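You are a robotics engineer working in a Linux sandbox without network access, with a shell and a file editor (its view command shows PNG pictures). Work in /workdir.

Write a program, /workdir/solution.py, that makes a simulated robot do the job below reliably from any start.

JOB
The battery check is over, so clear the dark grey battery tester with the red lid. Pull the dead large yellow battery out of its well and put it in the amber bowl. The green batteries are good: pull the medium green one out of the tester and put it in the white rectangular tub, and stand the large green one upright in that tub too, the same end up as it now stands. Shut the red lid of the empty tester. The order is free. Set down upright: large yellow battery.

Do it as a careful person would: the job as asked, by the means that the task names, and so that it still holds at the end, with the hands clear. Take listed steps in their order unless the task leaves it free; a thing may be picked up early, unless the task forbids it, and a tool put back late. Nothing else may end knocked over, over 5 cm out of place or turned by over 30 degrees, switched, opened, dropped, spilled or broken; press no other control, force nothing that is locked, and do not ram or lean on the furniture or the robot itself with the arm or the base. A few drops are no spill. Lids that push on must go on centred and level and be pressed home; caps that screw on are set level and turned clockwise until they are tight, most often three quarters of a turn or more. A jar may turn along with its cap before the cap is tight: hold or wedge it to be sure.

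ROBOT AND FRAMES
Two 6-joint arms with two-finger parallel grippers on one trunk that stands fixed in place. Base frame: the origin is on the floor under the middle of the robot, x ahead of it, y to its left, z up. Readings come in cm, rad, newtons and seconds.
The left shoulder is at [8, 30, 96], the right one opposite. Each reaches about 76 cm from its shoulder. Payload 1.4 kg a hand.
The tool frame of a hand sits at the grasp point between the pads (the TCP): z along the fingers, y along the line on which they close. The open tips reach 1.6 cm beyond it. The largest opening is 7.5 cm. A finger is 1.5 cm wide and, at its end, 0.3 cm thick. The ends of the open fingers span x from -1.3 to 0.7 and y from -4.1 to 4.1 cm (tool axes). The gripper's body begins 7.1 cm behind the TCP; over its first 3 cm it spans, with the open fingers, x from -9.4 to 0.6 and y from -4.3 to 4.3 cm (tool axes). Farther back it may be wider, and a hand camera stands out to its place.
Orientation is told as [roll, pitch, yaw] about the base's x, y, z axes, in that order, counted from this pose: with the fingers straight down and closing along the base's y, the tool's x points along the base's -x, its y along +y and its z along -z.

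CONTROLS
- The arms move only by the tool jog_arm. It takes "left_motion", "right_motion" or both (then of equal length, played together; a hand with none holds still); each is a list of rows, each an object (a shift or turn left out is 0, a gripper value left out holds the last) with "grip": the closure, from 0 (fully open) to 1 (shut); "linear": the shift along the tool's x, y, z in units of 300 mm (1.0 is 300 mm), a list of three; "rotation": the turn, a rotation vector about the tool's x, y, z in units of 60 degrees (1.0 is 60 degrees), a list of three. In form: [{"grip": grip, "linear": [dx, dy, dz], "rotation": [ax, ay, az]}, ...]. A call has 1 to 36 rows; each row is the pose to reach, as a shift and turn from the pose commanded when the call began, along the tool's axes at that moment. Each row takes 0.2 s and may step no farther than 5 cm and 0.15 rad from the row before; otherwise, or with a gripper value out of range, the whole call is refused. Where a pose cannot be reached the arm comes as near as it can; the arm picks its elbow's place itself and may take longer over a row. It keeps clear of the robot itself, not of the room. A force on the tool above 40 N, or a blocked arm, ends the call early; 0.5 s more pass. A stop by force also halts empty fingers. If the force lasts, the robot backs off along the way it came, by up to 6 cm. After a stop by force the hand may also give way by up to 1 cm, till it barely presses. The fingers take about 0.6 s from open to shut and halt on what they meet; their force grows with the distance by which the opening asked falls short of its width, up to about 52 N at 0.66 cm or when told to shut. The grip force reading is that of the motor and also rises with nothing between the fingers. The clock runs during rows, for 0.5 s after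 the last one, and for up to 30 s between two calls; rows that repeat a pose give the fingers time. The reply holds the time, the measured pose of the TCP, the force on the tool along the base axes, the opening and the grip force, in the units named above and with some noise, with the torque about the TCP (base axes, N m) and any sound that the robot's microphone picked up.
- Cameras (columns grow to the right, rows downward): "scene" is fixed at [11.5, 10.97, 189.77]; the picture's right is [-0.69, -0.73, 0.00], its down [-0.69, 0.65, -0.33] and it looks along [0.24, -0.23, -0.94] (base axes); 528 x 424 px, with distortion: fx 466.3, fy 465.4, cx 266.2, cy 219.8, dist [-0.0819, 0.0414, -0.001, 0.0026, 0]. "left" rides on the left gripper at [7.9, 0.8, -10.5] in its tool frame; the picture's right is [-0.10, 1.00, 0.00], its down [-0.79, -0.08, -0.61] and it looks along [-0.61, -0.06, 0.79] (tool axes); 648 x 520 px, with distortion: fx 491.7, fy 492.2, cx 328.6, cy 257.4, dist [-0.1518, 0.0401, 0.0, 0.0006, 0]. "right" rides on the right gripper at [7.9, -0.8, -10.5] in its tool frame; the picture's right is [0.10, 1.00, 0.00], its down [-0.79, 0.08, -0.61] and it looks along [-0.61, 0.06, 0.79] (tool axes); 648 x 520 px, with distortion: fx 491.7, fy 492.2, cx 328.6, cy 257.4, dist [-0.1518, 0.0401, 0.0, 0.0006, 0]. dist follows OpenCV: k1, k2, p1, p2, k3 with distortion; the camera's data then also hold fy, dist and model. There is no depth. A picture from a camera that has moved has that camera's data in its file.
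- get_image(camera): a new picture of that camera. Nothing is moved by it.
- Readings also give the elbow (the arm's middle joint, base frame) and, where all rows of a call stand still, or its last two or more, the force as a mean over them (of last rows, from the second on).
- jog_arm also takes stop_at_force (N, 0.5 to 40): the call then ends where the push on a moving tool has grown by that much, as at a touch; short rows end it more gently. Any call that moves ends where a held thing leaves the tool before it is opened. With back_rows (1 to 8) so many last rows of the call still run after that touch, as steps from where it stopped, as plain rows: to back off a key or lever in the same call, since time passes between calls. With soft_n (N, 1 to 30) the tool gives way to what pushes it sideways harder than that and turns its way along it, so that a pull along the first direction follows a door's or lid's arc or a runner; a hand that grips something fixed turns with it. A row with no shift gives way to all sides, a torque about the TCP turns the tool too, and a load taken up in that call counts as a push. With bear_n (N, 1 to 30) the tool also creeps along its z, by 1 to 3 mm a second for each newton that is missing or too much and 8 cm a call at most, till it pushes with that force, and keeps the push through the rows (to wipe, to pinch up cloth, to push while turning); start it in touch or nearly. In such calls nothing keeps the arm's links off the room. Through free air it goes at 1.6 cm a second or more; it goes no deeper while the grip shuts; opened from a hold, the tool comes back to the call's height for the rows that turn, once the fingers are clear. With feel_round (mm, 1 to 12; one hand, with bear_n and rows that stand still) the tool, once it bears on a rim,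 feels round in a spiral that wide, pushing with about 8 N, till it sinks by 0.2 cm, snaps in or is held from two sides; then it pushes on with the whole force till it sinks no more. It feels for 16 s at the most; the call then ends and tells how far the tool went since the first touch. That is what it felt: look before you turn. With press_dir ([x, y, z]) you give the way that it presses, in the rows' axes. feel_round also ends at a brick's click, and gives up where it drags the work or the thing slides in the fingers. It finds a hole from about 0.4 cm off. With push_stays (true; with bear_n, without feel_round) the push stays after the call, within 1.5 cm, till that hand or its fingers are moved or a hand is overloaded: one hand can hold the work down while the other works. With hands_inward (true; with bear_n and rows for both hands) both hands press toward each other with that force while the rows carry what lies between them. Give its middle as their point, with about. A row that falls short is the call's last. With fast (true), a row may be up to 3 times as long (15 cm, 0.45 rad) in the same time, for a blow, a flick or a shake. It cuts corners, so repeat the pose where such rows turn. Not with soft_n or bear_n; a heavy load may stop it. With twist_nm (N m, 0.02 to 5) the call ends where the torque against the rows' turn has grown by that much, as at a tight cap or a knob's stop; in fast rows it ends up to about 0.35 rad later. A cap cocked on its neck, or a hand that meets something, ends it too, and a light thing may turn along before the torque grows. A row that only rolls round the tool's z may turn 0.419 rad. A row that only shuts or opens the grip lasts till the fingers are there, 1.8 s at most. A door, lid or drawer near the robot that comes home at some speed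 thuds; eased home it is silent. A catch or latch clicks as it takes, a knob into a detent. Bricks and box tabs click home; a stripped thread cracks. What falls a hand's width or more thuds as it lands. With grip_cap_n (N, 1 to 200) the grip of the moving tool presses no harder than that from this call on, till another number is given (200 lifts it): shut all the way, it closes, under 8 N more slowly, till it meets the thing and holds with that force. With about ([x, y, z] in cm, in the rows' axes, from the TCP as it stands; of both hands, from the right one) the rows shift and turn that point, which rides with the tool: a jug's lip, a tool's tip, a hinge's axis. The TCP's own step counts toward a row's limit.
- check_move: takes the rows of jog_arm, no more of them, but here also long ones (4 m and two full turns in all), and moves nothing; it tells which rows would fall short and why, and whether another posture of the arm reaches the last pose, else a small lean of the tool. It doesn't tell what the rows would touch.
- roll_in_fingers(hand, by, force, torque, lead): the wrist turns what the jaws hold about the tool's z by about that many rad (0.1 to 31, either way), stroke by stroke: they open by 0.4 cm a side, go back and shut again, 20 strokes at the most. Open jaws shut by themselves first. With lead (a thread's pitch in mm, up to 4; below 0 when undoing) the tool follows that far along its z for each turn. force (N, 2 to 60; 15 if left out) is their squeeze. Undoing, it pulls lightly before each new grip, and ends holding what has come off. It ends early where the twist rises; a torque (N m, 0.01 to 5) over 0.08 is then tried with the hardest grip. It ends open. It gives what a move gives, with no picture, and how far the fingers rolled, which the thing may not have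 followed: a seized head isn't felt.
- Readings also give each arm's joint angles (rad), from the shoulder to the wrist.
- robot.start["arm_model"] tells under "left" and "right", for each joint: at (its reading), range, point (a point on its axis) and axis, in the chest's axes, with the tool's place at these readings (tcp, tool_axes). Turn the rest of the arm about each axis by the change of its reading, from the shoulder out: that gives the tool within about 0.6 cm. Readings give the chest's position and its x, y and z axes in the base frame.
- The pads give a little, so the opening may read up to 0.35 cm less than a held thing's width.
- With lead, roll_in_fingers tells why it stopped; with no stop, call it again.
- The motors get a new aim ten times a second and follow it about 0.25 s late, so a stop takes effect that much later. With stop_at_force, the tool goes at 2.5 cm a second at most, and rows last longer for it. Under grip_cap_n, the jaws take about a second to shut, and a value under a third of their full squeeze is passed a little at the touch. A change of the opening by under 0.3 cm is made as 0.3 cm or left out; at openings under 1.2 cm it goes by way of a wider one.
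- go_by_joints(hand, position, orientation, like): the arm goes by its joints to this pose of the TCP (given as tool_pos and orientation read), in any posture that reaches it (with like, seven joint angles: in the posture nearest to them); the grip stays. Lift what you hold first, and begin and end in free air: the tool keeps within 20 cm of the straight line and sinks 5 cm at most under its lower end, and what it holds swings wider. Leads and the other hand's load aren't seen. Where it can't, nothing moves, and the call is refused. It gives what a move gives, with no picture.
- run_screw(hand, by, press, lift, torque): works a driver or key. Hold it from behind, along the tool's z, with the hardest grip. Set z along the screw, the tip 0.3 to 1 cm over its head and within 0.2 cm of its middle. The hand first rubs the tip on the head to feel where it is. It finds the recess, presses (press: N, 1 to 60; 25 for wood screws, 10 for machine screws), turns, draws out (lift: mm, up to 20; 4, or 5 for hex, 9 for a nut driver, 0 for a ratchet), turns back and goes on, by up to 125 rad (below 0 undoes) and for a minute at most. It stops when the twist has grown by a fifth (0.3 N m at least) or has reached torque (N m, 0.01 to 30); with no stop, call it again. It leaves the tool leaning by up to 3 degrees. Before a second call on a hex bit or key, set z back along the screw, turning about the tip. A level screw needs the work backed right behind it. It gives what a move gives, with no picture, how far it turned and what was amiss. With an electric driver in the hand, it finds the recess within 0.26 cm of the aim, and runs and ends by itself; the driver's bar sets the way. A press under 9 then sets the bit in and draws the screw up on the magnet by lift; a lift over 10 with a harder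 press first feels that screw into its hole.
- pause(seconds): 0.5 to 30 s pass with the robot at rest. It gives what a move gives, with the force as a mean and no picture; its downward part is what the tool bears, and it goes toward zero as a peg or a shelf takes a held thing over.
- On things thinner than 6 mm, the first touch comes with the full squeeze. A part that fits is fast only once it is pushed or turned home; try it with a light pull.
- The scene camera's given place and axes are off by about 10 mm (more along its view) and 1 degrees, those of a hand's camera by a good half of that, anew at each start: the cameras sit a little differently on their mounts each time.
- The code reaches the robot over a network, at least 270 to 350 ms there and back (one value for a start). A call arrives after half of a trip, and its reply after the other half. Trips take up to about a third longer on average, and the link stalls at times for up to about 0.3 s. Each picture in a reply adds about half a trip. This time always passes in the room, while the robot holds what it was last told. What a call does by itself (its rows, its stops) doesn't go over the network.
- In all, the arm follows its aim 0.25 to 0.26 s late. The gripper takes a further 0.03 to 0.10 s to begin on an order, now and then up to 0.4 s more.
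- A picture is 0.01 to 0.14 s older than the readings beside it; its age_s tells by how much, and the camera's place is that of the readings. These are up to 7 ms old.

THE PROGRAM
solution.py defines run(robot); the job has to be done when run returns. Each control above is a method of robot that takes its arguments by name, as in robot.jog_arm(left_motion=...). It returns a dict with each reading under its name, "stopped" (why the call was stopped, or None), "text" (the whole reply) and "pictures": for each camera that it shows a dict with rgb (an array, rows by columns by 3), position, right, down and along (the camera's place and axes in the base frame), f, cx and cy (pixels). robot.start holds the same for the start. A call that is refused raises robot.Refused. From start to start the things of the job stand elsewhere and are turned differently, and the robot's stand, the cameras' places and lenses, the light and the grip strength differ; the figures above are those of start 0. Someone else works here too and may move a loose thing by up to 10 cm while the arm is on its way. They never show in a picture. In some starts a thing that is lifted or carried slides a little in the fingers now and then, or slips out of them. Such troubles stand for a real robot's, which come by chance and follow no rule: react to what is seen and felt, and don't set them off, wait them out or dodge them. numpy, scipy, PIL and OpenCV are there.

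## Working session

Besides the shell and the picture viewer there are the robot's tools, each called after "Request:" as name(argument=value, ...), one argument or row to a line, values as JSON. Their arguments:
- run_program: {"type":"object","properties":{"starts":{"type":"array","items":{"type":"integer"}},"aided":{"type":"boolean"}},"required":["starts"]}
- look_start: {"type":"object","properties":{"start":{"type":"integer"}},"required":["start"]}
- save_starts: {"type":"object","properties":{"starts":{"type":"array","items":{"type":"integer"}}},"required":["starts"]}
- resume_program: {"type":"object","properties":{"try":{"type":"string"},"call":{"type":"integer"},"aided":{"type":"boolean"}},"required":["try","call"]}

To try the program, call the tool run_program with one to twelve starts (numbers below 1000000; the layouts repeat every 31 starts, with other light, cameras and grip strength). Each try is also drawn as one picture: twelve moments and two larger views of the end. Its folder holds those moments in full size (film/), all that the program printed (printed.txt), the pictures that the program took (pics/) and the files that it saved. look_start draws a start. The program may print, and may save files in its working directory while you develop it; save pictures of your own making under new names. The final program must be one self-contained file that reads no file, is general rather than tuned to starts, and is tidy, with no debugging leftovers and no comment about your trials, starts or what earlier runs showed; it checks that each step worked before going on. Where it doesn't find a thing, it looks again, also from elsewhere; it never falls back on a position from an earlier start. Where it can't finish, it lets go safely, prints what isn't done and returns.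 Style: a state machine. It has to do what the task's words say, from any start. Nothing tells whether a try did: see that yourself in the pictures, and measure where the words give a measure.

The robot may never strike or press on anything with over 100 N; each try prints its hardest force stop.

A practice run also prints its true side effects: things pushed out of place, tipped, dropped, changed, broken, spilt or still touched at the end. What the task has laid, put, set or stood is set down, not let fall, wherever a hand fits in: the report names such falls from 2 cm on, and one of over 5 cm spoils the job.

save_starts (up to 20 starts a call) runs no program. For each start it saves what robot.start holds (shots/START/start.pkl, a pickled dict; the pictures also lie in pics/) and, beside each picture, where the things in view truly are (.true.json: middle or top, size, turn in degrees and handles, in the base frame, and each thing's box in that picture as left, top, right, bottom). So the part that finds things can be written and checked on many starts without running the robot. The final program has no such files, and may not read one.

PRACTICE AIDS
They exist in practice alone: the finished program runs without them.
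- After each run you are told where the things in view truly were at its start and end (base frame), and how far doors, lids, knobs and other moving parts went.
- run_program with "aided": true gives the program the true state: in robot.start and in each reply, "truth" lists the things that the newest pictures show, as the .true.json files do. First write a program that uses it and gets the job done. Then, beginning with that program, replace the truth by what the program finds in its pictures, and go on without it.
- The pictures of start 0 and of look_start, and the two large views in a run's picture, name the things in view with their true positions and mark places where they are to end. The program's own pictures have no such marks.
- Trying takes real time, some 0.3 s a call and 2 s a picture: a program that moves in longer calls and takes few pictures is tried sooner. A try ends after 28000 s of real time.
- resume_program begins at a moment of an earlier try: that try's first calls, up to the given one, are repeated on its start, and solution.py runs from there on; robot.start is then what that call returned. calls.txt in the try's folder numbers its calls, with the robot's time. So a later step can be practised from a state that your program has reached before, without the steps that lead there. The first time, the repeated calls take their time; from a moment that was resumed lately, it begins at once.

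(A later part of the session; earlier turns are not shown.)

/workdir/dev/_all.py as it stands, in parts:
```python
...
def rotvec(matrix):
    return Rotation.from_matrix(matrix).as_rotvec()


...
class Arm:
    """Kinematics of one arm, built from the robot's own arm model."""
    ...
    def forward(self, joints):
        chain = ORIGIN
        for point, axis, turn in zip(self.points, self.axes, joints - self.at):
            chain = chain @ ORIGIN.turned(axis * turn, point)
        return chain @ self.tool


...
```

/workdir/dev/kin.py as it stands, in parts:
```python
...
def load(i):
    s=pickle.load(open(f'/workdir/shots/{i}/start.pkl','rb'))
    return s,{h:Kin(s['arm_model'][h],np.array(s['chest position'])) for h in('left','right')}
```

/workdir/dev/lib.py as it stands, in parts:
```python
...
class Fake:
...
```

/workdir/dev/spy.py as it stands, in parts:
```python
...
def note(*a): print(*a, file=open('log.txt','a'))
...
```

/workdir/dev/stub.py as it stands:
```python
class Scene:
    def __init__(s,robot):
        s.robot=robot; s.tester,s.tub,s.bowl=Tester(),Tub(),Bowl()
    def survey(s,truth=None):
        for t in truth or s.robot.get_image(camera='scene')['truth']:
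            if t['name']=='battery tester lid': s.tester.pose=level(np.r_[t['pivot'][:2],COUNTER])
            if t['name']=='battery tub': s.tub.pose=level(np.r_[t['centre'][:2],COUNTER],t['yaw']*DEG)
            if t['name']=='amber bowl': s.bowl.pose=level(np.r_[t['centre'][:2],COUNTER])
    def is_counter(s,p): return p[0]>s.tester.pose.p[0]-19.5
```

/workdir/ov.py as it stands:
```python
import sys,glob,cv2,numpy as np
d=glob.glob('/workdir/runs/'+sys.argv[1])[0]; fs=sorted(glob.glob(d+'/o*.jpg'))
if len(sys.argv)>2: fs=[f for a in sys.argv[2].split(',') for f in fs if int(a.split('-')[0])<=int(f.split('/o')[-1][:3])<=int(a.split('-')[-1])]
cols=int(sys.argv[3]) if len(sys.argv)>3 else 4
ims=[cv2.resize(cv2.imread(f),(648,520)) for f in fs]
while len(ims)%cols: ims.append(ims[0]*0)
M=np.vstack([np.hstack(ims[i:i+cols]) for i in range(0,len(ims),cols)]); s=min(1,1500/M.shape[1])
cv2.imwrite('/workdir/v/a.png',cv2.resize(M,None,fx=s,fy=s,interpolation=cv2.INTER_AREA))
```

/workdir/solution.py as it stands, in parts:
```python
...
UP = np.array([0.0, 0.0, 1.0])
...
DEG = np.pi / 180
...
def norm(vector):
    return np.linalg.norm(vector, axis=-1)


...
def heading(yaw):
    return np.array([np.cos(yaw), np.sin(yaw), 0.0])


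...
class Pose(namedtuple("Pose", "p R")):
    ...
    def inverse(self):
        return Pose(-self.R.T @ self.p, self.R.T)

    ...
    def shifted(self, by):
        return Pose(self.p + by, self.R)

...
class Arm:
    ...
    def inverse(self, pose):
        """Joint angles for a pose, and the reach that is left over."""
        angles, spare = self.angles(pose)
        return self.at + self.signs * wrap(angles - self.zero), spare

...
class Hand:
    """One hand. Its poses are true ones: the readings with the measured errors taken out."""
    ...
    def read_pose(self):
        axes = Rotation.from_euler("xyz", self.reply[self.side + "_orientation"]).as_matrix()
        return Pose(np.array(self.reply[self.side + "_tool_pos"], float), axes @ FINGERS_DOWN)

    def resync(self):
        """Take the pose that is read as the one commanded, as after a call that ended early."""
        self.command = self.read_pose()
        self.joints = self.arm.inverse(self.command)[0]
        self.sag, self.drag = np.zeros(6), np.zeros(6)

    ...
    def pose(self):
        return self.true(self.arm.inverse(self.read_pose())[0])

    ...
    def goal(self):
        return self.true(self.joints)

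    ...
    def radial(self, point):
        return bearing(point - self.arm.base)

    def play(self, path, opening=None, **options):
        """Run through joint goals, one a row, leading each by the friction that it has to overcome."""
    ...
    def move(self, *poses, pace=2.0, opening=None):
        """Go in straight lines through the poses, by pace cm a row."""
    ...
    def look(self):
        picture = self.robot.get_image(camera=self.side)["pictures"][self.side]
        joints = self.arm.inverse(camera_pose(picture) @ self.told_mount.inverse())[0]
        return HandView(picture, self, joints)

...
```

Request:
run_program(
  starts=[0],
  aided=true,
)

```text
start 0: the program ran to its end; ended at 191 s after 124 calls; force stops 0; side effects: none; picture: runs/010_start0/film.png
truly, at the start (base frame, cm): large battery middle [52.0, -6.6, 95.6], turned -90.0 degrees; amber bowl middle [51.6, 9.9, 93.6], turned -72.0 degrees; medium battery middle [52.0, -10.8, 96.2], turned -90.0 degrees; battery tub middle [44.2, -32.2, 93.4], turned -9.0 degrees; large battery middle [39.8, -19.0, 94.4], turned 147.0 degrees; battery tester lid middle [55.4, -10.0, 101.3], turned to 100.0 degrees (shut 0.0, open 100.0); led candle middle [59.1, 27.4, 99.4], turned 10.0 degrees; bunch of bananas middle [62.6, 46.3, 108.7], turned -90.0 degrees; led candle middle [60.6, -37.7, 99.3], turned 60.0 degrees; banana stand middle [65.1, 45.7, 106.5], turned -90.0 degrees; headlamp switch middle [46.7, -79.0, 98.2], slid to -0.0 (shut 0.0, open 0.2); headlamp head middle [46.0, -78.9, 95.0], turned to 0.0 degrees (shut 0.0, open 60.0); bunch of bananas middle [62.8, -62.6, 107.7], turned -90.0 degrees; headlamp middle [50.4, -79.4, 95.8], turned -96.0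 degrees
truly, at the end (base frame, cm): large battery middle [52.4, 9.7, 95.0], turned -57.0 degrees; amber bowl middle [51.6, 9.9, 93.6], turned -72.0 degrees; medium battery middle [41.5, -31.2, 94.3], turned -106.0 degrees; battery tub middle [44.2, -32.2, 93.4], turned -9.0 degrees; large battery middle [49.2, -32.2, 94.8], turned 166.0 degrees; battery tester lid middle [52.3, -10.3, 99.3], turned to 4.0 degrees (shut 0.0, open 100.0); led candle middle [60.6, -37.7, 99.3], turned 60.0 degrees; led candle middle [59.1, 27.4, 99.4], turned 10.0 degrees; banana stand middle [65.1, 45.7, 106.5], turned -90.0 degrees; bunch of bananas middle [62.8, -62.6, 107.7], turned -90.0 degrees; headlamp switch middle [46.7, -79.0, 98.2], slid to -0.0 (shut 0.0, open 0.2); headlamp head middle [46.0, -78.9, 95.0], turned to 0.0 degrees (shut 0.0, open 60.0); battery tester middle [50.8, -10.4, 95.0], turned -88.0 degrees; banana stand middle [65.2, -60.8, 106.5], turned -90.0 degrees
truly, parts that move: battery tester lid turns from 0 (shut) to 100 (open) degrees: 100 at the start, 3.1 to 100 on the way, 4 at the end; headlamp switch slides from 0 (shut) to 2 (open) mm: -0 at the start, -0 to -0 on the way, -0 at the end; headlamp head turns from 0 (shut) to 60 (open) degrees: 0 at the start, 0 to 0 on the way, 0 at the end; two-way radio talk key slides from 0 (shut) to 2 (open) mm: -0 at the start, -0 to -0 on the way, -0 at the end; two-way radio weather key slides from 0 (shut) to 2 (open) mm: -0 at the start, -0 to -0 on the way, -0 at the end; two-way radio one key slides from 0 (shut) to 1 (open) mm: -0 at the start, -0 to -0 on the way, -0 at the end; two-way radio four key slides from 0 (shut) to 1 (open) mm: -0 at the start, -0 to -0 on the way, -0 at the end; two-way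 radio seven key slides from 0 (shut) to 1 (open) mm: -0 at the start, -0 to -0 on the way, -0 at the end
```

```bash
cd /workdir; cut -c1-170 runs/010_start0/log.txt | tail -n +19 | grep -v ' n=1 ' | sed -e 's/ gf=.*//' -e 's/ t=[0-9]*//' | awk '/shut_lid/{p=1} p||/==|fit|pic .*\[/' ; python3 ov.py 010_start0 20-125 6
```

```text
     fit [ 0.06  0.25 -0.75] up=[ 0.01 -0.01  1.  ] f=0.73 
     fit [56.26 -8.93 93.84] up=[-0.05 -0.06  1.  ] f=0.84 
== choose 
== aim large green battery right tilt 40 yaw -23 c1.7 place [ 48.15 -32.83  91.8 ] -4 c0.4 True
     fit [ 39.3  -19.22  94.71] up=[-0.03  0.    1.  ] f=1.00 
== reach large green battery
     fit [ 39.16 -19.21  94.67] up=[-0.04  0.01  1.  ] f=1.00 tool [-1.89 -0.08  3.47]
== close large green battery
[21] pic right large[39.8, -19.0, 94.5]
     fit [ 39.15 -19.26  94.6 ] up=[-0.04  0.01  1.  ] f=0.97 tool [0.72 0.   1.19]
== lift large green battery
[24] pic right large[39.6, -19.1, 97.3]t1
     fit [ 38.79 -19.12  97.65] up=[-0.05  0.02  1.  ] f=1.00 tool [ 0.79 -0.01  1.02]
== carry large green battery
[26] pic right large[48.7, -32.3, 100.1]t4
     fit [ 48.14 -32.84 100.17] up=[0.03 0.01 1.  ] f=0.95 tool [ 0.71 -0.01  1.2 ]
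== lower large green battery
== release large green battery
[38] pic right large[49.2, -32.2, 94.8]
     fit [ 48.61 -32.96  95.06] up=[-0.03  0.01  1.  ] f=0.87 
== choose large green battery
== aim medium green battery right tilt 45 yaw 13 c0.2 place [ 40.25 -31.57  91.8 ] -3 c0.2 True
     fit [ 54.75 -10.34  91.44] up=[0.01 0.   1.  ] f=0.81 
== reach medium green battery
     fit [ 54.69 -10.21  91.62] up=[-0. -0.  1.] f=0.82 
     fit [ 54.61 -10.01  91.57] up=[-0. -0.  1.] f=0.80 
     fit [ 54.62 -10.03  91.53] up=[-0. -0.  1.] f=0.79 
== close medium green battery
     fit [ 53.02 -10.57  97.31] up=[0.06 0.02 1.  ] f=0.75 tool [-1.22  0.09  1.2 ]
== lift medium green battery
[66] pic right medium[51.9, -10.9, 98.7]t1 tester[51.1, -10.0, 95.0]
     fit [ 51.58 -10.88  98.86] up=[0.02 0.02 1.  ] f=0.85 tool [0.48 0.04 1.03]
== carry medium green battery
[68] pic right medium[40.2, -30.9, 99.8]t2
     fit [ 39.93 -31.51  99.93] up=[-0.   -0.02  1.  ] f=0.58 tool [0.49 0.   1.  ]
== lower medium green battery
== release medium green battery
[79] pic right medium[41.5, -31.2, 94.3]
     fit [ 41.51 -31.93  94.07] up=[-0.01  0.01  1.  ] f=0.68 
== choose medium green battery
== aim large yellow battery right tilt 52 yaw 7 c0.5 place [51.6  9.9 92.3] 41 c0.0 True
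     fit [ 54.56 -10.31  91.53] up=[ 0.01 -0.01  1.  ] f=0.80 
== reach large yellow battery
     fit [ 54.5  -10.27  91.59] up=[ 0.   -0.02  1.  ] f=0.74 
== close large yellow battery
[89] pic right large[52.0, -6.7, 95.7]
     fit [52.58 -6.85 97.07] up=[-0.03 -0.01  1.  ] f=0.67 tool [-0.41 -0.07  1.28]
== lift large yellow battery
[93] pic right large[51.9, -6.8, 98.4] lid[55.0, -10.2, 101.3]a100.0 tester[50.8, -10.3, 95.0]
     fit [51.49 -7.01 98.82] up=[-0.04 -0.01  1.  ] f=0.76 tool [ 1.21 -0.02  1.16]
== carry large yellow battery
[96] pic right large[52.3, 9.7, 100.2]t3
     fit [ 51.8    9.97 100.68] up=[0.04 0.03 1.  ] f=0.68 tool [ 1.2  -0.01  1.24]
== lower large yellow battery
== release large yellow battery
[107] pic right large[52.4, 9.7, 95.0]
     fit [52.17  9.63 95.58] up=[-0.02 -0.03  1.  ] f=0.91 
== choose large yellow battery
== shut_lid large yellow battery
[108] r n=11 read=[ 45.85 -12.27 110.51] F=[5.3 3.6 3.5] w=7.48
[109] r n=2 read=[ 48.68 -11.07 110.43] F=[-5.6 -2.6 -5.3] w=7.48
[111] pic right 
     fit [ 54.28 -10.49  91.33] up=[0.02 0.01 1.  ] f=0.81 
[112] r n=4 read=[ 55.92  -9.35 109.41] F=[-10.3  -4.5  -7.3] w=0.0
[113] r n=25 read=[ 49.93  -8.68 102.91] F=[3.9 1.1 4.6] w=0.0
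[114] pic right lid[52.3, -10.3, 99.3]a3.5 tester[50.8, -10.4, 95.0]
[115] r n=3 read=[ 50.02  -8.64 102.84] F=[3.5 0.5 5.2] w=0.0
[116] pic right lid[52.3, -10.3, 99.3]a3.3
[117] r n=3 read=[ 50.13  -8.52 102.79] F=[3.9 1.3 6.4] w=0.0
[118] pic right lid[52.3, -10.3, 99.3]a3.2
[119] r n=3 read=[ 50.24  -8.41 102.71] F=[3.5 2.  8.6] w=0.0
[120] pic right lid[52.3, -10.3, 99.3]a3.1
[121] r n=5 read=[ 47.71  -9.78 106.31] F=[-4.7 -4.5 -3.7] w=0.0
[122] r n=5 read=[ 39.16 -11.95 107.99] F=[3.6 1.4 2.1] w=7.5
[123] pic right lid[52.3, -10.3, 99.3]a4.0
[124] r n=21 read=[ 26.34 -44.07 110.2 ] F=[ 4.2 -0.1  1.9] w=7.5
```

View /workdir/v/a.png

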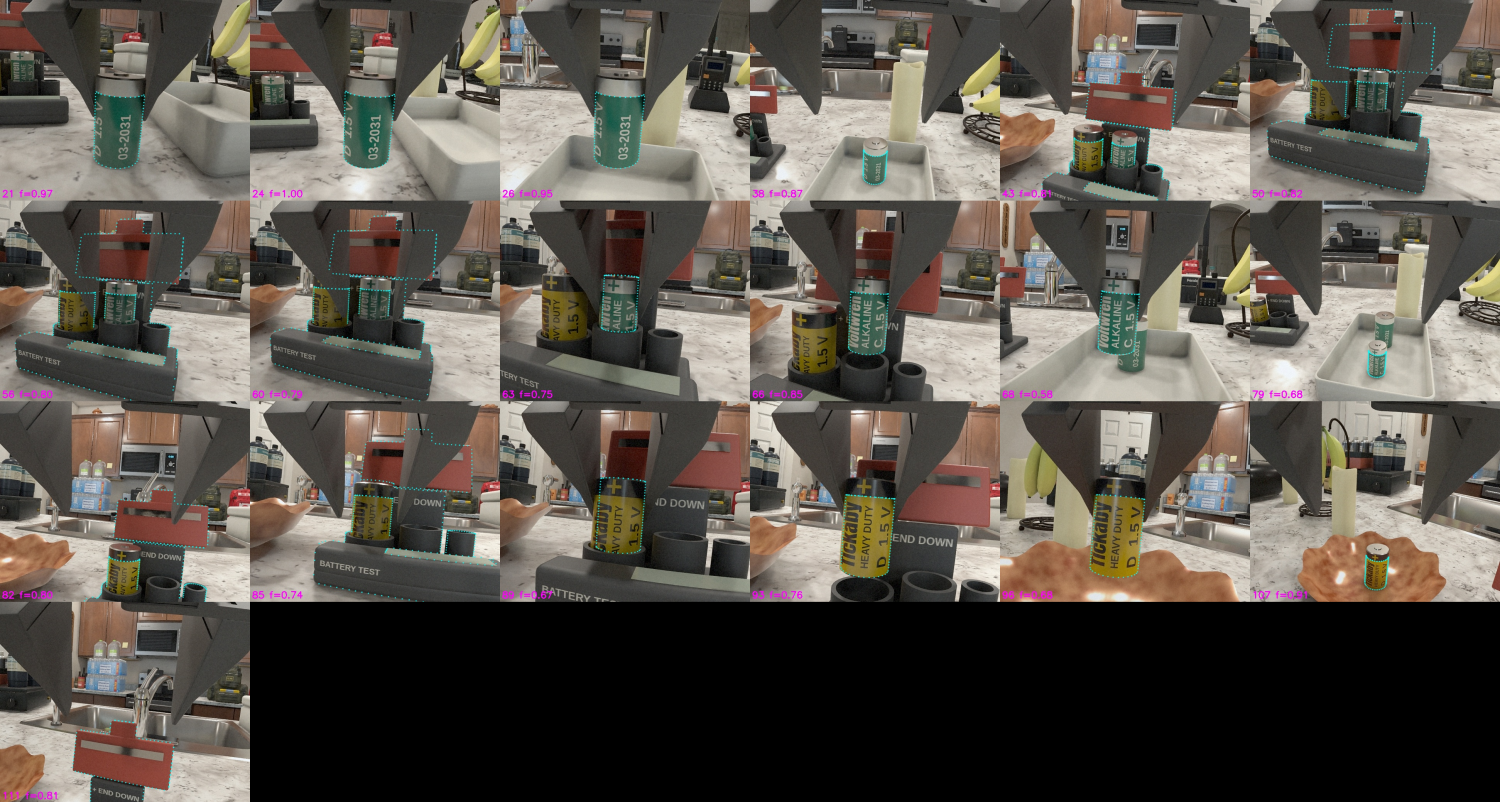

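```bash
cd /workdir/dev; cat > t6.py <<'EOF'
from lib import *
def jac(A,q):
    P=A.forward(q); J=np.zeros((6,6))
    for i in range(6):
        Q=A.forward(q+1e-5*np.eye(6)[i]); J[:3,i]=(Q.p-P.p)/1e-5/100; J[3:,i]=rotvec(Q.R@P.R.T)/1e-5
    return J
X=[];Y=[]
for d in sorted(glob.glob('/workdir/runs/00[67]_*')):
    st=int(d.split('start')[1]); LOG,MOV=pickle.load(open(d+'/log.pkl','rb')); rb=Fake(st)
    for m in MOV:
        A=Arm(rb.start['arm_model'][m['hand']],np.array(rb.start['chest position'])); L=m['last'];h=m['hand']
        X.append(m['qc']-m['q']); Y.append(jac(A,m['q']).T@np.r_[L[h+'_ft_force'],L[h+'_moment']])
X=np.array(X);Y=np.array(Y)
for j in range(6):
    print(j+1,np.round(np.polyfit(X[:,j],Y[:,j],1),2),np.round(np.corrcoef(X[:,j],Y[:,j])[0,1],2),X[:,j].std().round(4),Y[:,j].std().round(3))
EOF
python3 t6.py; grep -n "sound\|click" -r /workdir/runs/010_start0/log.txt | head; sed -n '112,125p' /workdir/runs/010_start0/calls.txt | cut -c1-160
```

```text
1 [-42.52  -0.02] -0.46 0.0036 0.335
2 [13.07  0.11] 0.16 0.0093 0.778
3 [-109.06    0.21] -0.61 0.0085 1.504
4 [54.52  0.35] 0.38 0.0075 1.075
5 [6.07 0.02] 0.24 0.0051 0.127
6 [-8.2  -0.01] -0.56 0.0047 0.069
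112 169.8 s jog_arm
113 175.6 s jog_arm
114 175.9 s get_image
115 177.5 s jog_arm
116 177.8 s get_image
117 179.5 s jog_arm
118 179.8 s get_image
119 181.3 s jog_arm
120 181.7 s get_image
121 183.6 s jog_arm
122 185.5 s jog_arm
123 185.8 s get_image
124 191.0 s jog_arm
```

```bash
cd /workdir/dev; cat > e7.py <<'EOF'
def jac(A,q):
    P=A.forward(q); return np.array([(A.forward(q+1e-5*e).p-P.p)/1e-5/100 for e in np.eye(6)]).T
def run(robot):
    S=pickle.load(open('/workdir/runs/010_start0/log.pkl','rb'))[0]; now=robot.start
    class R2:
        start=S; Refused=robot.Refused; jog_arm=staticmethod(robot.jog_arm); get_image=staticmethod(robot.get_image)
    H=Hand(R2,'right'); H.reply=now; H.resync(); q0=H.joints.copy(); p0=H.pose.p
    K=np.array([80,80,80,12,12,12.]); J=jac(H.arm,q0)
    for F in range(3,37,3):
        H.sag=J.T@[0,0,-F]/K; H.play([q0]*3); q=H.arm.inverse(H.read_pose())[0]
        note('F',F,'drift',H.pose.p-p0,'dq',1000*(q0+H.sag-q),'moved',1000*(q-q0),'cmd',H.command.p-p0); H.look()
    note(H.reply['text'])
    for F in (24,18,12,6,0):
        H.sag=J.T@[0,0,-F]/K; H.play([q0]*2)
    H.move(H.goal.shifted(5*UP)); H.look()
EOF
cd ..; cat src/[0-9]*.py dev/stub.py dev/e7.py dev/spy.py > solution.py
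```

```text
(no output)
```

Request:
resume_program(
  try="010_start0",
  call=113,
  aided=true,
)

```text
start 0: the program crashed; ended at 187 s after 11 calls; force stops 0; side effects: tester arm is still touched; picture: runs/011_start0/film.png
truly, at the start (base frame, cm): large battery middle [52.0, -6.6, 95.6], turned -90.0 degrees; amber bowl middle [51.6, 9.9, 93.6], turned -72.0 degrees; medium battery middle [52.0, -10.8, 96.2], turned -90.0 degrees; battery tub middle [44.2, -32.2, 93.4], turned -9.0 degrees; large battery middle [39.8, -19.0, 94.4], turned 147.0 degrees; battery tester lid middle [55.4, -10.0, 101.3], turned to 100.0 degrees (shut 0.0, open 100.0); led candle middle [59.1, 27.4, 99.4], turned 10.0 degrees; bunch of bananas middle [62.6, 46.3, 108.7], turned -90.0 degrees; led candle middle [60.6, -37.7, 99.3], turned 60.0 degrees; banana stand middle [65.1, 45.7, 106.5], turned -90.0 degrees; headlamp switch middle [46.7, -79.0, 98.2], slid to -0.0 (shut 0.0, open 0.2); headlamp head middle [46.0, -78.9, 95.0], turned to 0.0 degrees (shut 0.0, open 60.0); bunch of bananas middle [62.8, -62.6, 107.7], turned -90.0 degrees; headlamp middle [50.4, -79.4, 95.8], turned -96.0 degrees
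truly, at the end (base frame, cm): large battery middle [52.4, 9.7, 95.0], turned -57.0 degrees; amber bowl middle [51.6, 9.9, 93.6], turned -72.0 degrees; battery tub middle [44.2, -32.2, 93.4], turned -9.0 degrees; large battery middle [49.2, -32.2, 94.8], turned 166.0 degrees; battery tester lid middle [52.3, -10.3, 99.2], turned to -0.0 degrees (shut 0.0, open 100.0); battery tester middle [50.8, -10.4, 95.0], turned -88.0 degrees; led candle middle [60.6, -37.7, 99.3], turned 60.0 degrees; bunch of bananas middle [62.6, 46.3, 108.7], turned -90.0 degrees; led candle middle [59.1, 27.4, 99.4], turned 10.0 degrees; tap lever middle [91.4, -5.1, 106.8], turned to 0.0 degrees (shut 0.0, open 35.0); banana stand middle [65.1, 45.7, 106.5], turned -90.0 degrees
truly, parts that move: battery tester lid turns from 0 (shut) to 100 (open) degrees: 100 at the start, -0 to 100 on the way, -0 at the end; headlamp switch slides from 0 (shut) to 2 (open) mm: -0 at the start, -0 to -0 on the way, -0 at the end; headlamp head turns from 0 (shut) to 60 (open) degrees: 0 at the start, 0 to 0 on the way, 0 at the end; tap lever turns from 0 (shut) to 35 (open) degrees: 0 at the start, 0 to 0 on the way, 0 at the end
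Traceback (most recent call last):
  File "solution.py", line 1230, in run
    try: _run(Spy(robot))
         ~~~~^^^^^^^^^^^^
  File "solution.py", line 1170, in run
    H.sag=J.T@[0,0,-F]/K; H.play([q0]*3); q=H.arm.inverse(H.read_pose())[0]
                          ~~~~~~^^^^^^^^
  File "solution.py", line 216, in play
    raise Setback(f"the {self.side} arm stopped: {self.reply['stopped'] or 'out of reach'}")
<run_path>.Setback: the right arm stopped: stopped in row 3 (right hand): the arm was blocked (hand on something outside); the commanded pose is now the measured one
```

```bash
cd /workdir; cut -c1-330 runs/011_start0/log.txt; python3 - <<'EOF'
import pickle
S,L=pickle.load(open('runs/011_start0/log.pkl','rb'))
print(list(S.keys())); print(L[-1][2]['text']); print([k for k in L[-1][2]])
EOF
```

```text
[1] r t=177 n=3 read=[ 49.89  -8.72 102.73] F=[3.8 1.6 6.1] w=0.0 gf=37.7  
F 3 drift [-0.05 -0.03 -0.17] dq [ 0.49 17.08 11.95 41.47 -2.32 -3.1 ] moved [-0.49  0.47  3.68 -0.32 -0.74  2.17] cmd [-0.87 -0.42 -2.11]
[2] pic right bowl[51.6, 9.9, 93.6] large[49.2, -32.2, 94.8] large[52.4, 9.7, 95.0] lid[52.3, -10.3, 99.3]a3.0 medium[41.5, -31.2, 94.3] tester[50.8, -10.4, 95.0] tub[44.2, -32.2, 93.4]
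[3] r t=179 n=3 read=[ 49.83  -8.68 102.56] F=[2.3 1.5 7.9] w=0.0 gf=38.1  
F 6 drift [-0.11  0.01 -0.34] dq [-1.17 34.84 21.35 87.35 -6.62 -4.82] moved [ 1.17  0.26  9.9  -5.03  0.52  2.94] cmd [-1.85 -0.89 -4.11]
[4] pic right lid[52.3, -10.3, 99.2]a1.8
[5] r t=181 n=3 read=[ 49.64  -8.78 102.23] F=[ 0.4  0.3 10.5] w=0.0 gf=37.6  ['heard: click']
F 9 drift [-0.3  -0.09 -0.67] dq [ -2.06  54.42  26.61 128.6  -12.3   -6.37] moved [ 2.06 -1.77 20.26 -5.14  3.14  3.55] cmd [-2.92 -1.41 -6.02]
[6] pic right lid[52.3, -10.3, 99.2]a-0.0
[7] r t=183 n=3 read=[ 49.63  -8.84 102.07] F=[-1.3  0.4 12.9] w=0.0 gf=37.8  
F 12 drift [-0.31 -0.15 -0.83] dq [ -0.82  69.36  42.59 166.61 -14.09  -5.17] moved [ 0.82  0.84 19.91 -1.99  1.88  1.42] cmd [-4.07 -1.97 -7.81]
[8] pic right 
[9] r t=185 n=3 read=[ 49.61  -8.8  101.93] F=[ 1.  -0.2 16.8] w=0.0 gf=37.9  
F 15 drift [-0.33 -0.11 -0.97] dq [ -0.46  86.7   53.13 213.02 -13.52  -6.64] moved [ 0.46  1.06 25.   -7.24 -1.74  1.95] cmd [-5.3  -2.58 -9.48]
[10] pic right 
[11] r t=187 n=3 read=[ 50.45  -8.64 103.06] F=[ 1.6 -0.3  2.1] w=0.0 gf=37.6 stopped in row 3 (right hand): the arm was blocked (hand on something outside); the commanded pose is now the measured one ['stops so far: 1', 'stopped in row 3 (right hand): the arm was blocked (hand on something outside); the commanded pose is now th
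['stopped', 'text', 'clock', 'left_tool_pos', 'left_orientation', 'left_ft_force', 'left_moment', 'left_width', 'left_finger_force', 'left_joint angles', 'left_elbow', 'right_tool_pos', 'right_orientation', 'right_ft_force', 'right_moment', 'right_width', 'right_finger_force', 'right_joint angles', 'right_elbow', "right joints allow a turn about the tool's z of", 'chest position', 'chest axes', 'truth', 'pictures', 'arm_model']
clock: 187.1
left_tool_pos: [25.89, 43.08, 108.79]
left_orientation: [0.004, -0.559, 0.583]
left_ft_force: [-0.4, -0.3, -1.3]
left_mean force: [-0.08, 0.04, 0.04]
left_moment: [0.04, 0.04, 0.06]
left_width: 4.2
left_finger_force: 0.1
left_joint angles: [-0.578, -0.386, 0.0, 1.744, 1.223, 1.576, 0.005]
left_elbow: [-0.6, 25.69, 120.48]
right_tool_pos: [50.45, -8.64, 103.06]
right_orientation: [0.154, -0.965, 0.065]
right_ft_force: [1.6, -0.3, 2.1]
right_mean force: [0.57, -0.08, 18.29]
right_moment: [0.0, -0.14, -0.01]
right_width: 0.0
right_finger_force: 37.6
right_joint angles: [0.494, 0.188, 0.0, 1.688, 0.307, 1.77, 0.244]
right_elbow: [12.09, -26.7, 121.89]
right joints allow a turn about the tool's z of: [1.745, -2.269]
chest position: [-0.01, -0.0, 95.98]
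chest axes: [[1.0, 0.0, 0.0], [0.0, 1.0, 0.0], [0.0, 0.0, 1.0]]
stops so far: 1
stopped in row 3 (right hand): the arm was blocked (hand on something outside); the commanded pose is now the measured one
['stopped', 'text', 'clock', 'left_tool_pos', 'left_orientation', 'left_ft_force', 'left_mean force', 'left_moment', 'left_width', 'left_finger_force', 'left_joint angles', 'left_elbow', 'right_tool_pos', 'right_orientation', 'right_ft_force', 'right_mean force', 'right_moment', 'right_width', 'right_finger_force', 'right_joint angles', 'right_elbow', "right joints allow a turn about the tool's z of", 'chest position', 'chest axes', 'stops so far', 'stopped in row 3 (right hand)', 'truth', 'pictures']
```

```bash
cd /workdir/dev; cat > e8.py <<'EOF'
def jac(A,q):
    P=A.forward(q); return np.array([(A.forward(q+1e-5*e).p-P.p)/1e-5/100 for e in np.eye(6)]).T
def run(robot):
    S=pickle.load(open('/workdir/runs/010_start0/log.pkl','rb'))[0]; now=robot.start
    class R2:
        start=S; Refused=robot.Refused; jog_arm=staticmethod(robot.jog_arm); get_image=staticmethod(robot.get_image)
    H=Hand(R2,'right'); H.reply=now; H.resync(); q0=H.joints.copy(); p0=H.pose.p; R0=H.pose.R
    for F in (8,14,20,26,30):
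        r=H.reply=robot.jog_arm(right_motion=[{'linear':[0,0,0]}]*12,bear_n=F,press_dir=list(H.command.R.T@-UP))
        q=H.arm.inverse(H.read_pose())[0]
        note('F',F,'drift',H.pose.p-p0,'moved',1000*(q-q0),r.get('right_mean force')); H.look()
        if r['stopped']: break
    H.resync(); H.move(H.goal.shifted(5*UP)); H.look()
EOF
cd ..; cat src/[0-9]*.py dev/stub.py dev/e8.py dev/spy.py > solution.py
```

```text
(no output)
```

Request:
resume_program(
  try="010_start0",
  call=113,
  aided=true,
)

```text
start 0: the program ran to its end; ended at 189 s after 8 calls; force stops 0; side effects: none; picture: runs/012_start0/film.png
truly, at the start (base frame, cm): large battery middle [52.0, -6.6, 95.6], turned -90.0 degrees; amber bowl middle [51.6, 9.9, 93.6], turned -72.0 degrees; medium battery middle [52.0, -10.8, 96.2], turned -90.0 degrees; battery tub middle [44.2, -32.2, 93.4], turned -9.0 degrees; large battery middle [39.8, -19.0, 94.4], turned 147.0 degrees; battery tester lid middle [55.4, -10.0, 101.3], turned to 100.0 degrees (shut 0.0, open 100.0); led candle middle [59.1, 27.4, 99.4], turned 10.0 degrees; bunch of bananas middle [62.6, 46.3, 108.7], turned -90.0 degrees; led candle middle [60.6, -37.7, 99.3], turned 60.0 degrees; banana stand middle [65.1, 45.7, 106.5], turned -90.0 degrees; headlamp switch middle [46.7, -79.0, 98.2], slid to -0.0 (shut 0.0, open 0.2); headlamp head middle [46.0, -78.9, 95.0], turned to 0.0 degrees (shut 0.0, open 60.0); bunch of bananas middle [62.8, -62.6, 107.7], turned -90.0 degrees; headlamp middle [50.4, -79.4, 95.8], turned -96.0 degrees
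truly, at the end (base frame, cm): large battery middle [52.4, 9.7, 95.0], turned -57.0 degrees; amber bowl middle [51.6, 9.9, 93.6], turned -72.0 degrees; medium battery middle [41.5, -31.2, 94.3], turned -106.0 degrees; battery tub middle [44.2, -32.2, 93.4], turned -9.0 degrees; large battery middle [49.2, -32.2, 94.8], turned 166.0 degrees; battery tester lid middle [52.7, -10.3, 99.7], turned to 13.4 degrees (shut 0.0, open 100.0); battery tester middle [51.1, -10.4, 95.0], turned -88.0 degrees; tub lid middle [35.4, 65.3, 101.6], turned -88.0 degrees; petroleum jelly tub middle [35.4, 65.3, 96.1], turned -88.0 degrees; led candle middle [60.6, -37.7, 99.3], turned 60.0 degrees; led candle middle [59.1, 27.4, 99.4], turned 10.0 degrees; bag of cotton balls middle [39.5, 75.6, 101.9]; bunch of bananas middle [62.6, 46.3, 108.7], turned -90.0 degrees; tap lever middle [91.4, -5.1, 106.8], turned to 0.0 degrees (shut 0.0, open 35.0); led candle middle [60.0, 63.6, 100.5], turned -40.0 degrees; banana stand middle [65.1, 45.7, 106.5], turned -90.0 degrees
truly, parts that move: battery tester lid turns from 0 (shut) to 100 (open) degrees: 100 at the start, 3.3 to 100 on the way, 13.4 at the end; headlamp switch slides from 0 (shut) to 2 (open) mm: -0 at the start, -0 to -0 on the way, -0 at the end; headlamp head turns from 0 (shut) to 60 (open) degrees: 0 at the start, 0 to 0 on the way, 0 at the end; tap lever turns from 0 (shut) to 35 (open) degrees: 0 at the start, 0 to 0 on the way, 0 at the end
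```

```bash
cd /workdir; cut -c1-420 runs/012_start0/log.txt
```

```text
[1] r t=179 n=12 read=[ 50.88  -8.19 102.72] F=[2.5 0.5 5.5] w=0.0 gf=37.7  
F 8 drift [ 0.94  0.5  -0.18] moved [   1.19  -11.48   80.93 -156.8     4.22    1.58] [4.44, 1.88, 6.82]
[2] pic right bowl[51.6, 9.9, 93.6] large[52.4, 9.7, 95.0] lid[52.3, -10.3, 99.3]a3.3 tester[50.8, -10.4, 95.0] tub[44.2, -32.2, 93.4]
[3] r t=183 n=12 read=[ 52.16  -7.53 102.42] F=[ 2.8 -0.2 10. ] w=0.0 gf=37.5  
F 14 drift [ 2.22  1.16 -0.48] moved [   2.46  -12.13  189.59 -390.34   10.19    3.49] [3.19, 1.15, 8.98]
[4] pic right lid[52.3, -10.3, 99.3]a3.8
[5] r t=187 n=12 read=[ 53.95  -7.25 103.11] F=[ 0.3 -1.   0.5] w=0.0 gf=37.8 stopped in row 12 (right hand): the arm was blocked (hand on something outside); the commanded pose is now the measured one ['stops so far: 1', 'stopped in row 12 (right hand): the arm was blocked (hand on something outside); the commanded pose is now the measured one']
F 20 drift [4.01 1.44 0.21] moved [  -0.44    6.23  291.12 -685.36   36.77    0.61] [-0.56, -0.59, 12.79]
[6] pic right lid[52.7, -10.3, 99.7]a13.4 tester[51.1, -10.4, 95.0]
[7] r t=189 n=3 read=[ 53.79  -7.35 106.62] F=[ 0.6 -0.8 -4.3] w=0.0 gf=37.9  ['stops so far: 1']
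[8] pic right 
```

```bash
cd /workdir/dev; cat > e9.py <<'EOF'
def jac(A,q):
    P=A.forward(q); return np.array([(A.forward(q+1e-5*e).p-P.p)/1e-5/100 for e in np.eye(6)]).T
def run(robot):
    S=pickle.load(open('/workdir/runs/010_start0/log.pkl','rb'))[0]; now=robot.start
    class R2:
        start=S; Refused=robot.Refused; jog_arm=staticmethod(robot.jog_arm); get_image=staticmethod(robot.get_image)
    H=Hand(R2,'right'); H.reply=now; H.resync(); q0=H.joints.copy(); p0=H.pose.p; P0=H.pose
    K=np.array([80,80,80,12,12,12.]); J=jac(H.arm,q0); a=heading(H.radial(p0))
    for lean,Fs,hold in ((0,[4,8,12,16,20,24,28],3),(0,[4,8,12,16,20,24],0),(15,[4,8,12,16,19,22],4),(25,[4,8,12,16,20,24,27],4)):
        d=-np.cos(lean*DEG)*UP+np.sin(lean*DEG)*a; H.FRICTION=np.zeros(6)
        path=[q0+J.T@(F*d)/K for F in Fs+[Fs[-1]]*hold]; C=H.arm.forward(path[-1])
        note('lean',lean,'errs',[(round(norm(H.arm.forward(q).p-p0),1),round(norm(rotvec(H.arm.forward(q).R@P0.R.T)),2)) for q in path[:len(Fs)]])
        try:
            H.play(path); note('  drift',H.pose.p-p0,H.reply.get('right_mean force')); H.play(path[:len(Fs)][::-1]+[q0])
        except Setback as e: note(e,H.reply.get('right_mean force')); H.play([q0]*2)
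        H.look()
    H.move(H.goal.shifted(5*UP)); H.look()
EOF
cd ..; cat src/[0-9]*.py dev/stub.py dev/e9.py dev/spy.py > solution.py
```

```text
(no output)
```

Request:
resume_program(
  try="010_start0",
  call=113,
  aided=true,
)

```text
start 0: the program ran to its end; ended at 197 s after 14 calls; force stops 0; side effects: none; picture: runs/013_start0/film.png
truly, at the start (base frame, cm): large battery middle [52.0, -6.6, 95.6], turned -90.0 degrees; amber bowl middle [51.6, 9.9, 93.6], turned -72.0 degrees; medium battery middle [52.0, -10.8, 96.2], turned -90.0 degrees; battery tub middle [44.2, -32.2, 93.4], turned -9.0 degrees; large battery middle [39.8, -19.0, 94.4], turned 147.0 degrees; battery tester lid middle [55.4, -10.0, 101.3], turned to 100.0 degrees (shut 0.0, open 100.0); led candle middle [59.1, 27.4, 99.4], turned 10.0 degrees; bunch of bananas middle [62.6, 46.3, 108.7], turned -90.0 degrees; led candle middle [60.6, -37.7, 99.3], turned 60.0 degrees; banana stand middle [65.1, 45.7, 106.5], turned -90.0 degrees; headlamp switch middle [46.7, -79.0, 98.2], slid to -0.0 (shut 0.0, open 0.2); headlamp head middle [46.0, -78.9, 95.0], turned to 0.0 degrees (shut 0.0, open 60.0); bunch of bananas middle [62.8, -62.6, 107.7], turned -90.0 degrees; headlamp middle [50.4, -79.4, 95.8], turned -96.0 degrees
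truly, at the end (base frame, cm): large battery middle [52.4, 9.7, 95.0], turned -57.0 degrees; amber bowl middle [51.6, 9.9, 93.6], turned -72.0 degrees; battery tub middle [44.2, -32.2, 93.4], turned -9.0 degrees; large battery middle [49.2, -32.2, 94.8], turned 166.0 degrees; battery tester lid middle [52.3, -10.3, 99.2], turned to -0.0 degrees (shut 0.0, open 100.0); battery tester middle [50.8, -10.4, 95.0], turned -88.0 degrees; tub lid middle [35.4, 65.3, 101.6], turned -88.0 degrees; petroleum jelly tub middle [35.4, 65.3, 96.1], turned -88.0 degrees; led candle middle [60.6, -37.7, 99.3], turned 60.0 degrees; bag of cotton balls middle [39.5, 75.6, 101.9]; bunch of bananas middle [62.6, 46.3, 108.7], turned -90.0 degrees; led candle middle [59.1, 27.4, 99.4], turned 10.0 degrees; led candle middle [60.0, 63.6, 100.5], turned -40.0 degrees; banana stand middle [65.1, 45.7, 106.5], turned -90.0 degrees; tap lever middle [91.4, -5.1, 106.8], turned to 0.0 degrees (shut 0.0, open 35.0)
truly, parts that move: battery tester lid turns from 0 (shut) to 100 (open) degrees: 100 at the start, -0 to 100 on the way, -0 at the end; headlamp switch slides from 0 (shut) to 2 (open) mm: -0 at the start, -0 to -0 on the way, -0 at the end; headlamp head turns from 0 (shut) to 60 (open) degrees: 0 at the start, 0 to 0 on the way, 0 at the end; tap lever turns from 0 (shut) to 35 (open) degrees: 0 at the start, 0 to 0 on the way, 0 at the end
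```

```bash
cd /workdir; sed -e 's/np.float64//g' -e 's/the arm was blocked.*one/BLOCKED/' runs/013_start0/log.txt | cut -c1-260
```

```text
lean 0 errs [((3.1), (0.1)), ((6.1), (0.2)), ((9.0), (0.3)), ((11.9), (0.4)), ((14.6), (0.5)), ((17.3), (0.6)), ((19.8), (0.7))]
[1] r t=179 n=10 read=[ 49.97  -8.93 102.65] F=[-0.8 -0.7  3.5] w=0.0 gf=37.7 stopped in row 10 (right hand): BLOCKED']
the right arm stopped: stopped in row 10 (right hand): BLOCKED [1.53, 0.56, 28.06]
[2] r t=180 n=2 read=[ 49.54  -8.84 102.63] F=[-4.1 -1.5  0.5] w=0.0 gf=37.8  ['stops so far: 1']
[3] pic right bowl[51.6, 9.9, 93.6] large[52.4, 9.7, 95.0] lid[52.3, -10.3, 99.2]a-0.0 tester[50.8, -10.4, 95.0] tub[44.2, -32.2, 93.4]
lean 0 errs [((3.1), (0.1)), ((6.1), (0.2)), ((9.0), (0.3)), ((11.9), (0.4)), ((14.6), (0.5)), ((17.3), (0.6))]
[4] r t=183 n=6 read=[ 49.95  -8.8  102.63] F=[ 0.5 -1.2  3.7] w=0.0 gf=37.4 stopped in row 6 (right hand): BLOCKED']
the right arm stopped: stopped in row 6 (right hand): BLOCKED
[5] r t=184 n=2 read=[ 49.62  -8.71 102.67] F=[-1.8 -1.   1.7] w=0.0 gf=37.6  ['stops so far: 2']
[6] pic right 
lean 15 errs [((2.6), (0.08)), ((5.1), (0.16)), ((7.6), (0.24)), ((10.0), (0.32)), ((11.8), (0.37)), ((13.5), (0.43))]
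[7] r t=188 n=10 read=[ 50.95  -7.91 102.88] F=[ 0.9 -0.5  2.1] w=0.0 gf=37.8 stopped in row 10 (right hand): BLOCKED']
the right arm stopped: stopped in row 10 (right hand): BLOCKED [-1.56, -1.08, 18.15]
[8] r t=190 n=2 read=[ 50.03  -8.39 102.72] F=[0.4 0.1 0.9] w=0.0 gf=37.2  ['stops so far: 3']
[9] pic right 
lean 25 errs [((2.2), (0.06)), ((4.3), (0.12)), ((6.4), (0.19)), ((8.4), (0.25)), ((10.4), (0.31)), ((12.4), (0.37)), ((13.9), (0.42))]
[10] r t=194 n=11 read=[ 51.92  -7.3  103.2 ] F=[0.9 0.9 3.1] w=0.0 gf=37.7 stopped in row 11 (right hand): BLOCKED']
the right arm stopped: stopped in row 11 (right hand): BLOCKED [-1.62, -0.77, 17.72]
[11] r t=195 n=2 read=[ 49.86  -8.49 102.69] F=[-0.4 -0.6 -0.1] w=0.0 gf=37.9  ['stops so far: 4']
[12] pic right 
[13] r t=197 n=3 read=[ 49.12  -8.97 106.66] F=[-5.4 -3.3 -4.1] w=0.0 gf=37.6  ['stops so far: 4']
[14] pic right 
```

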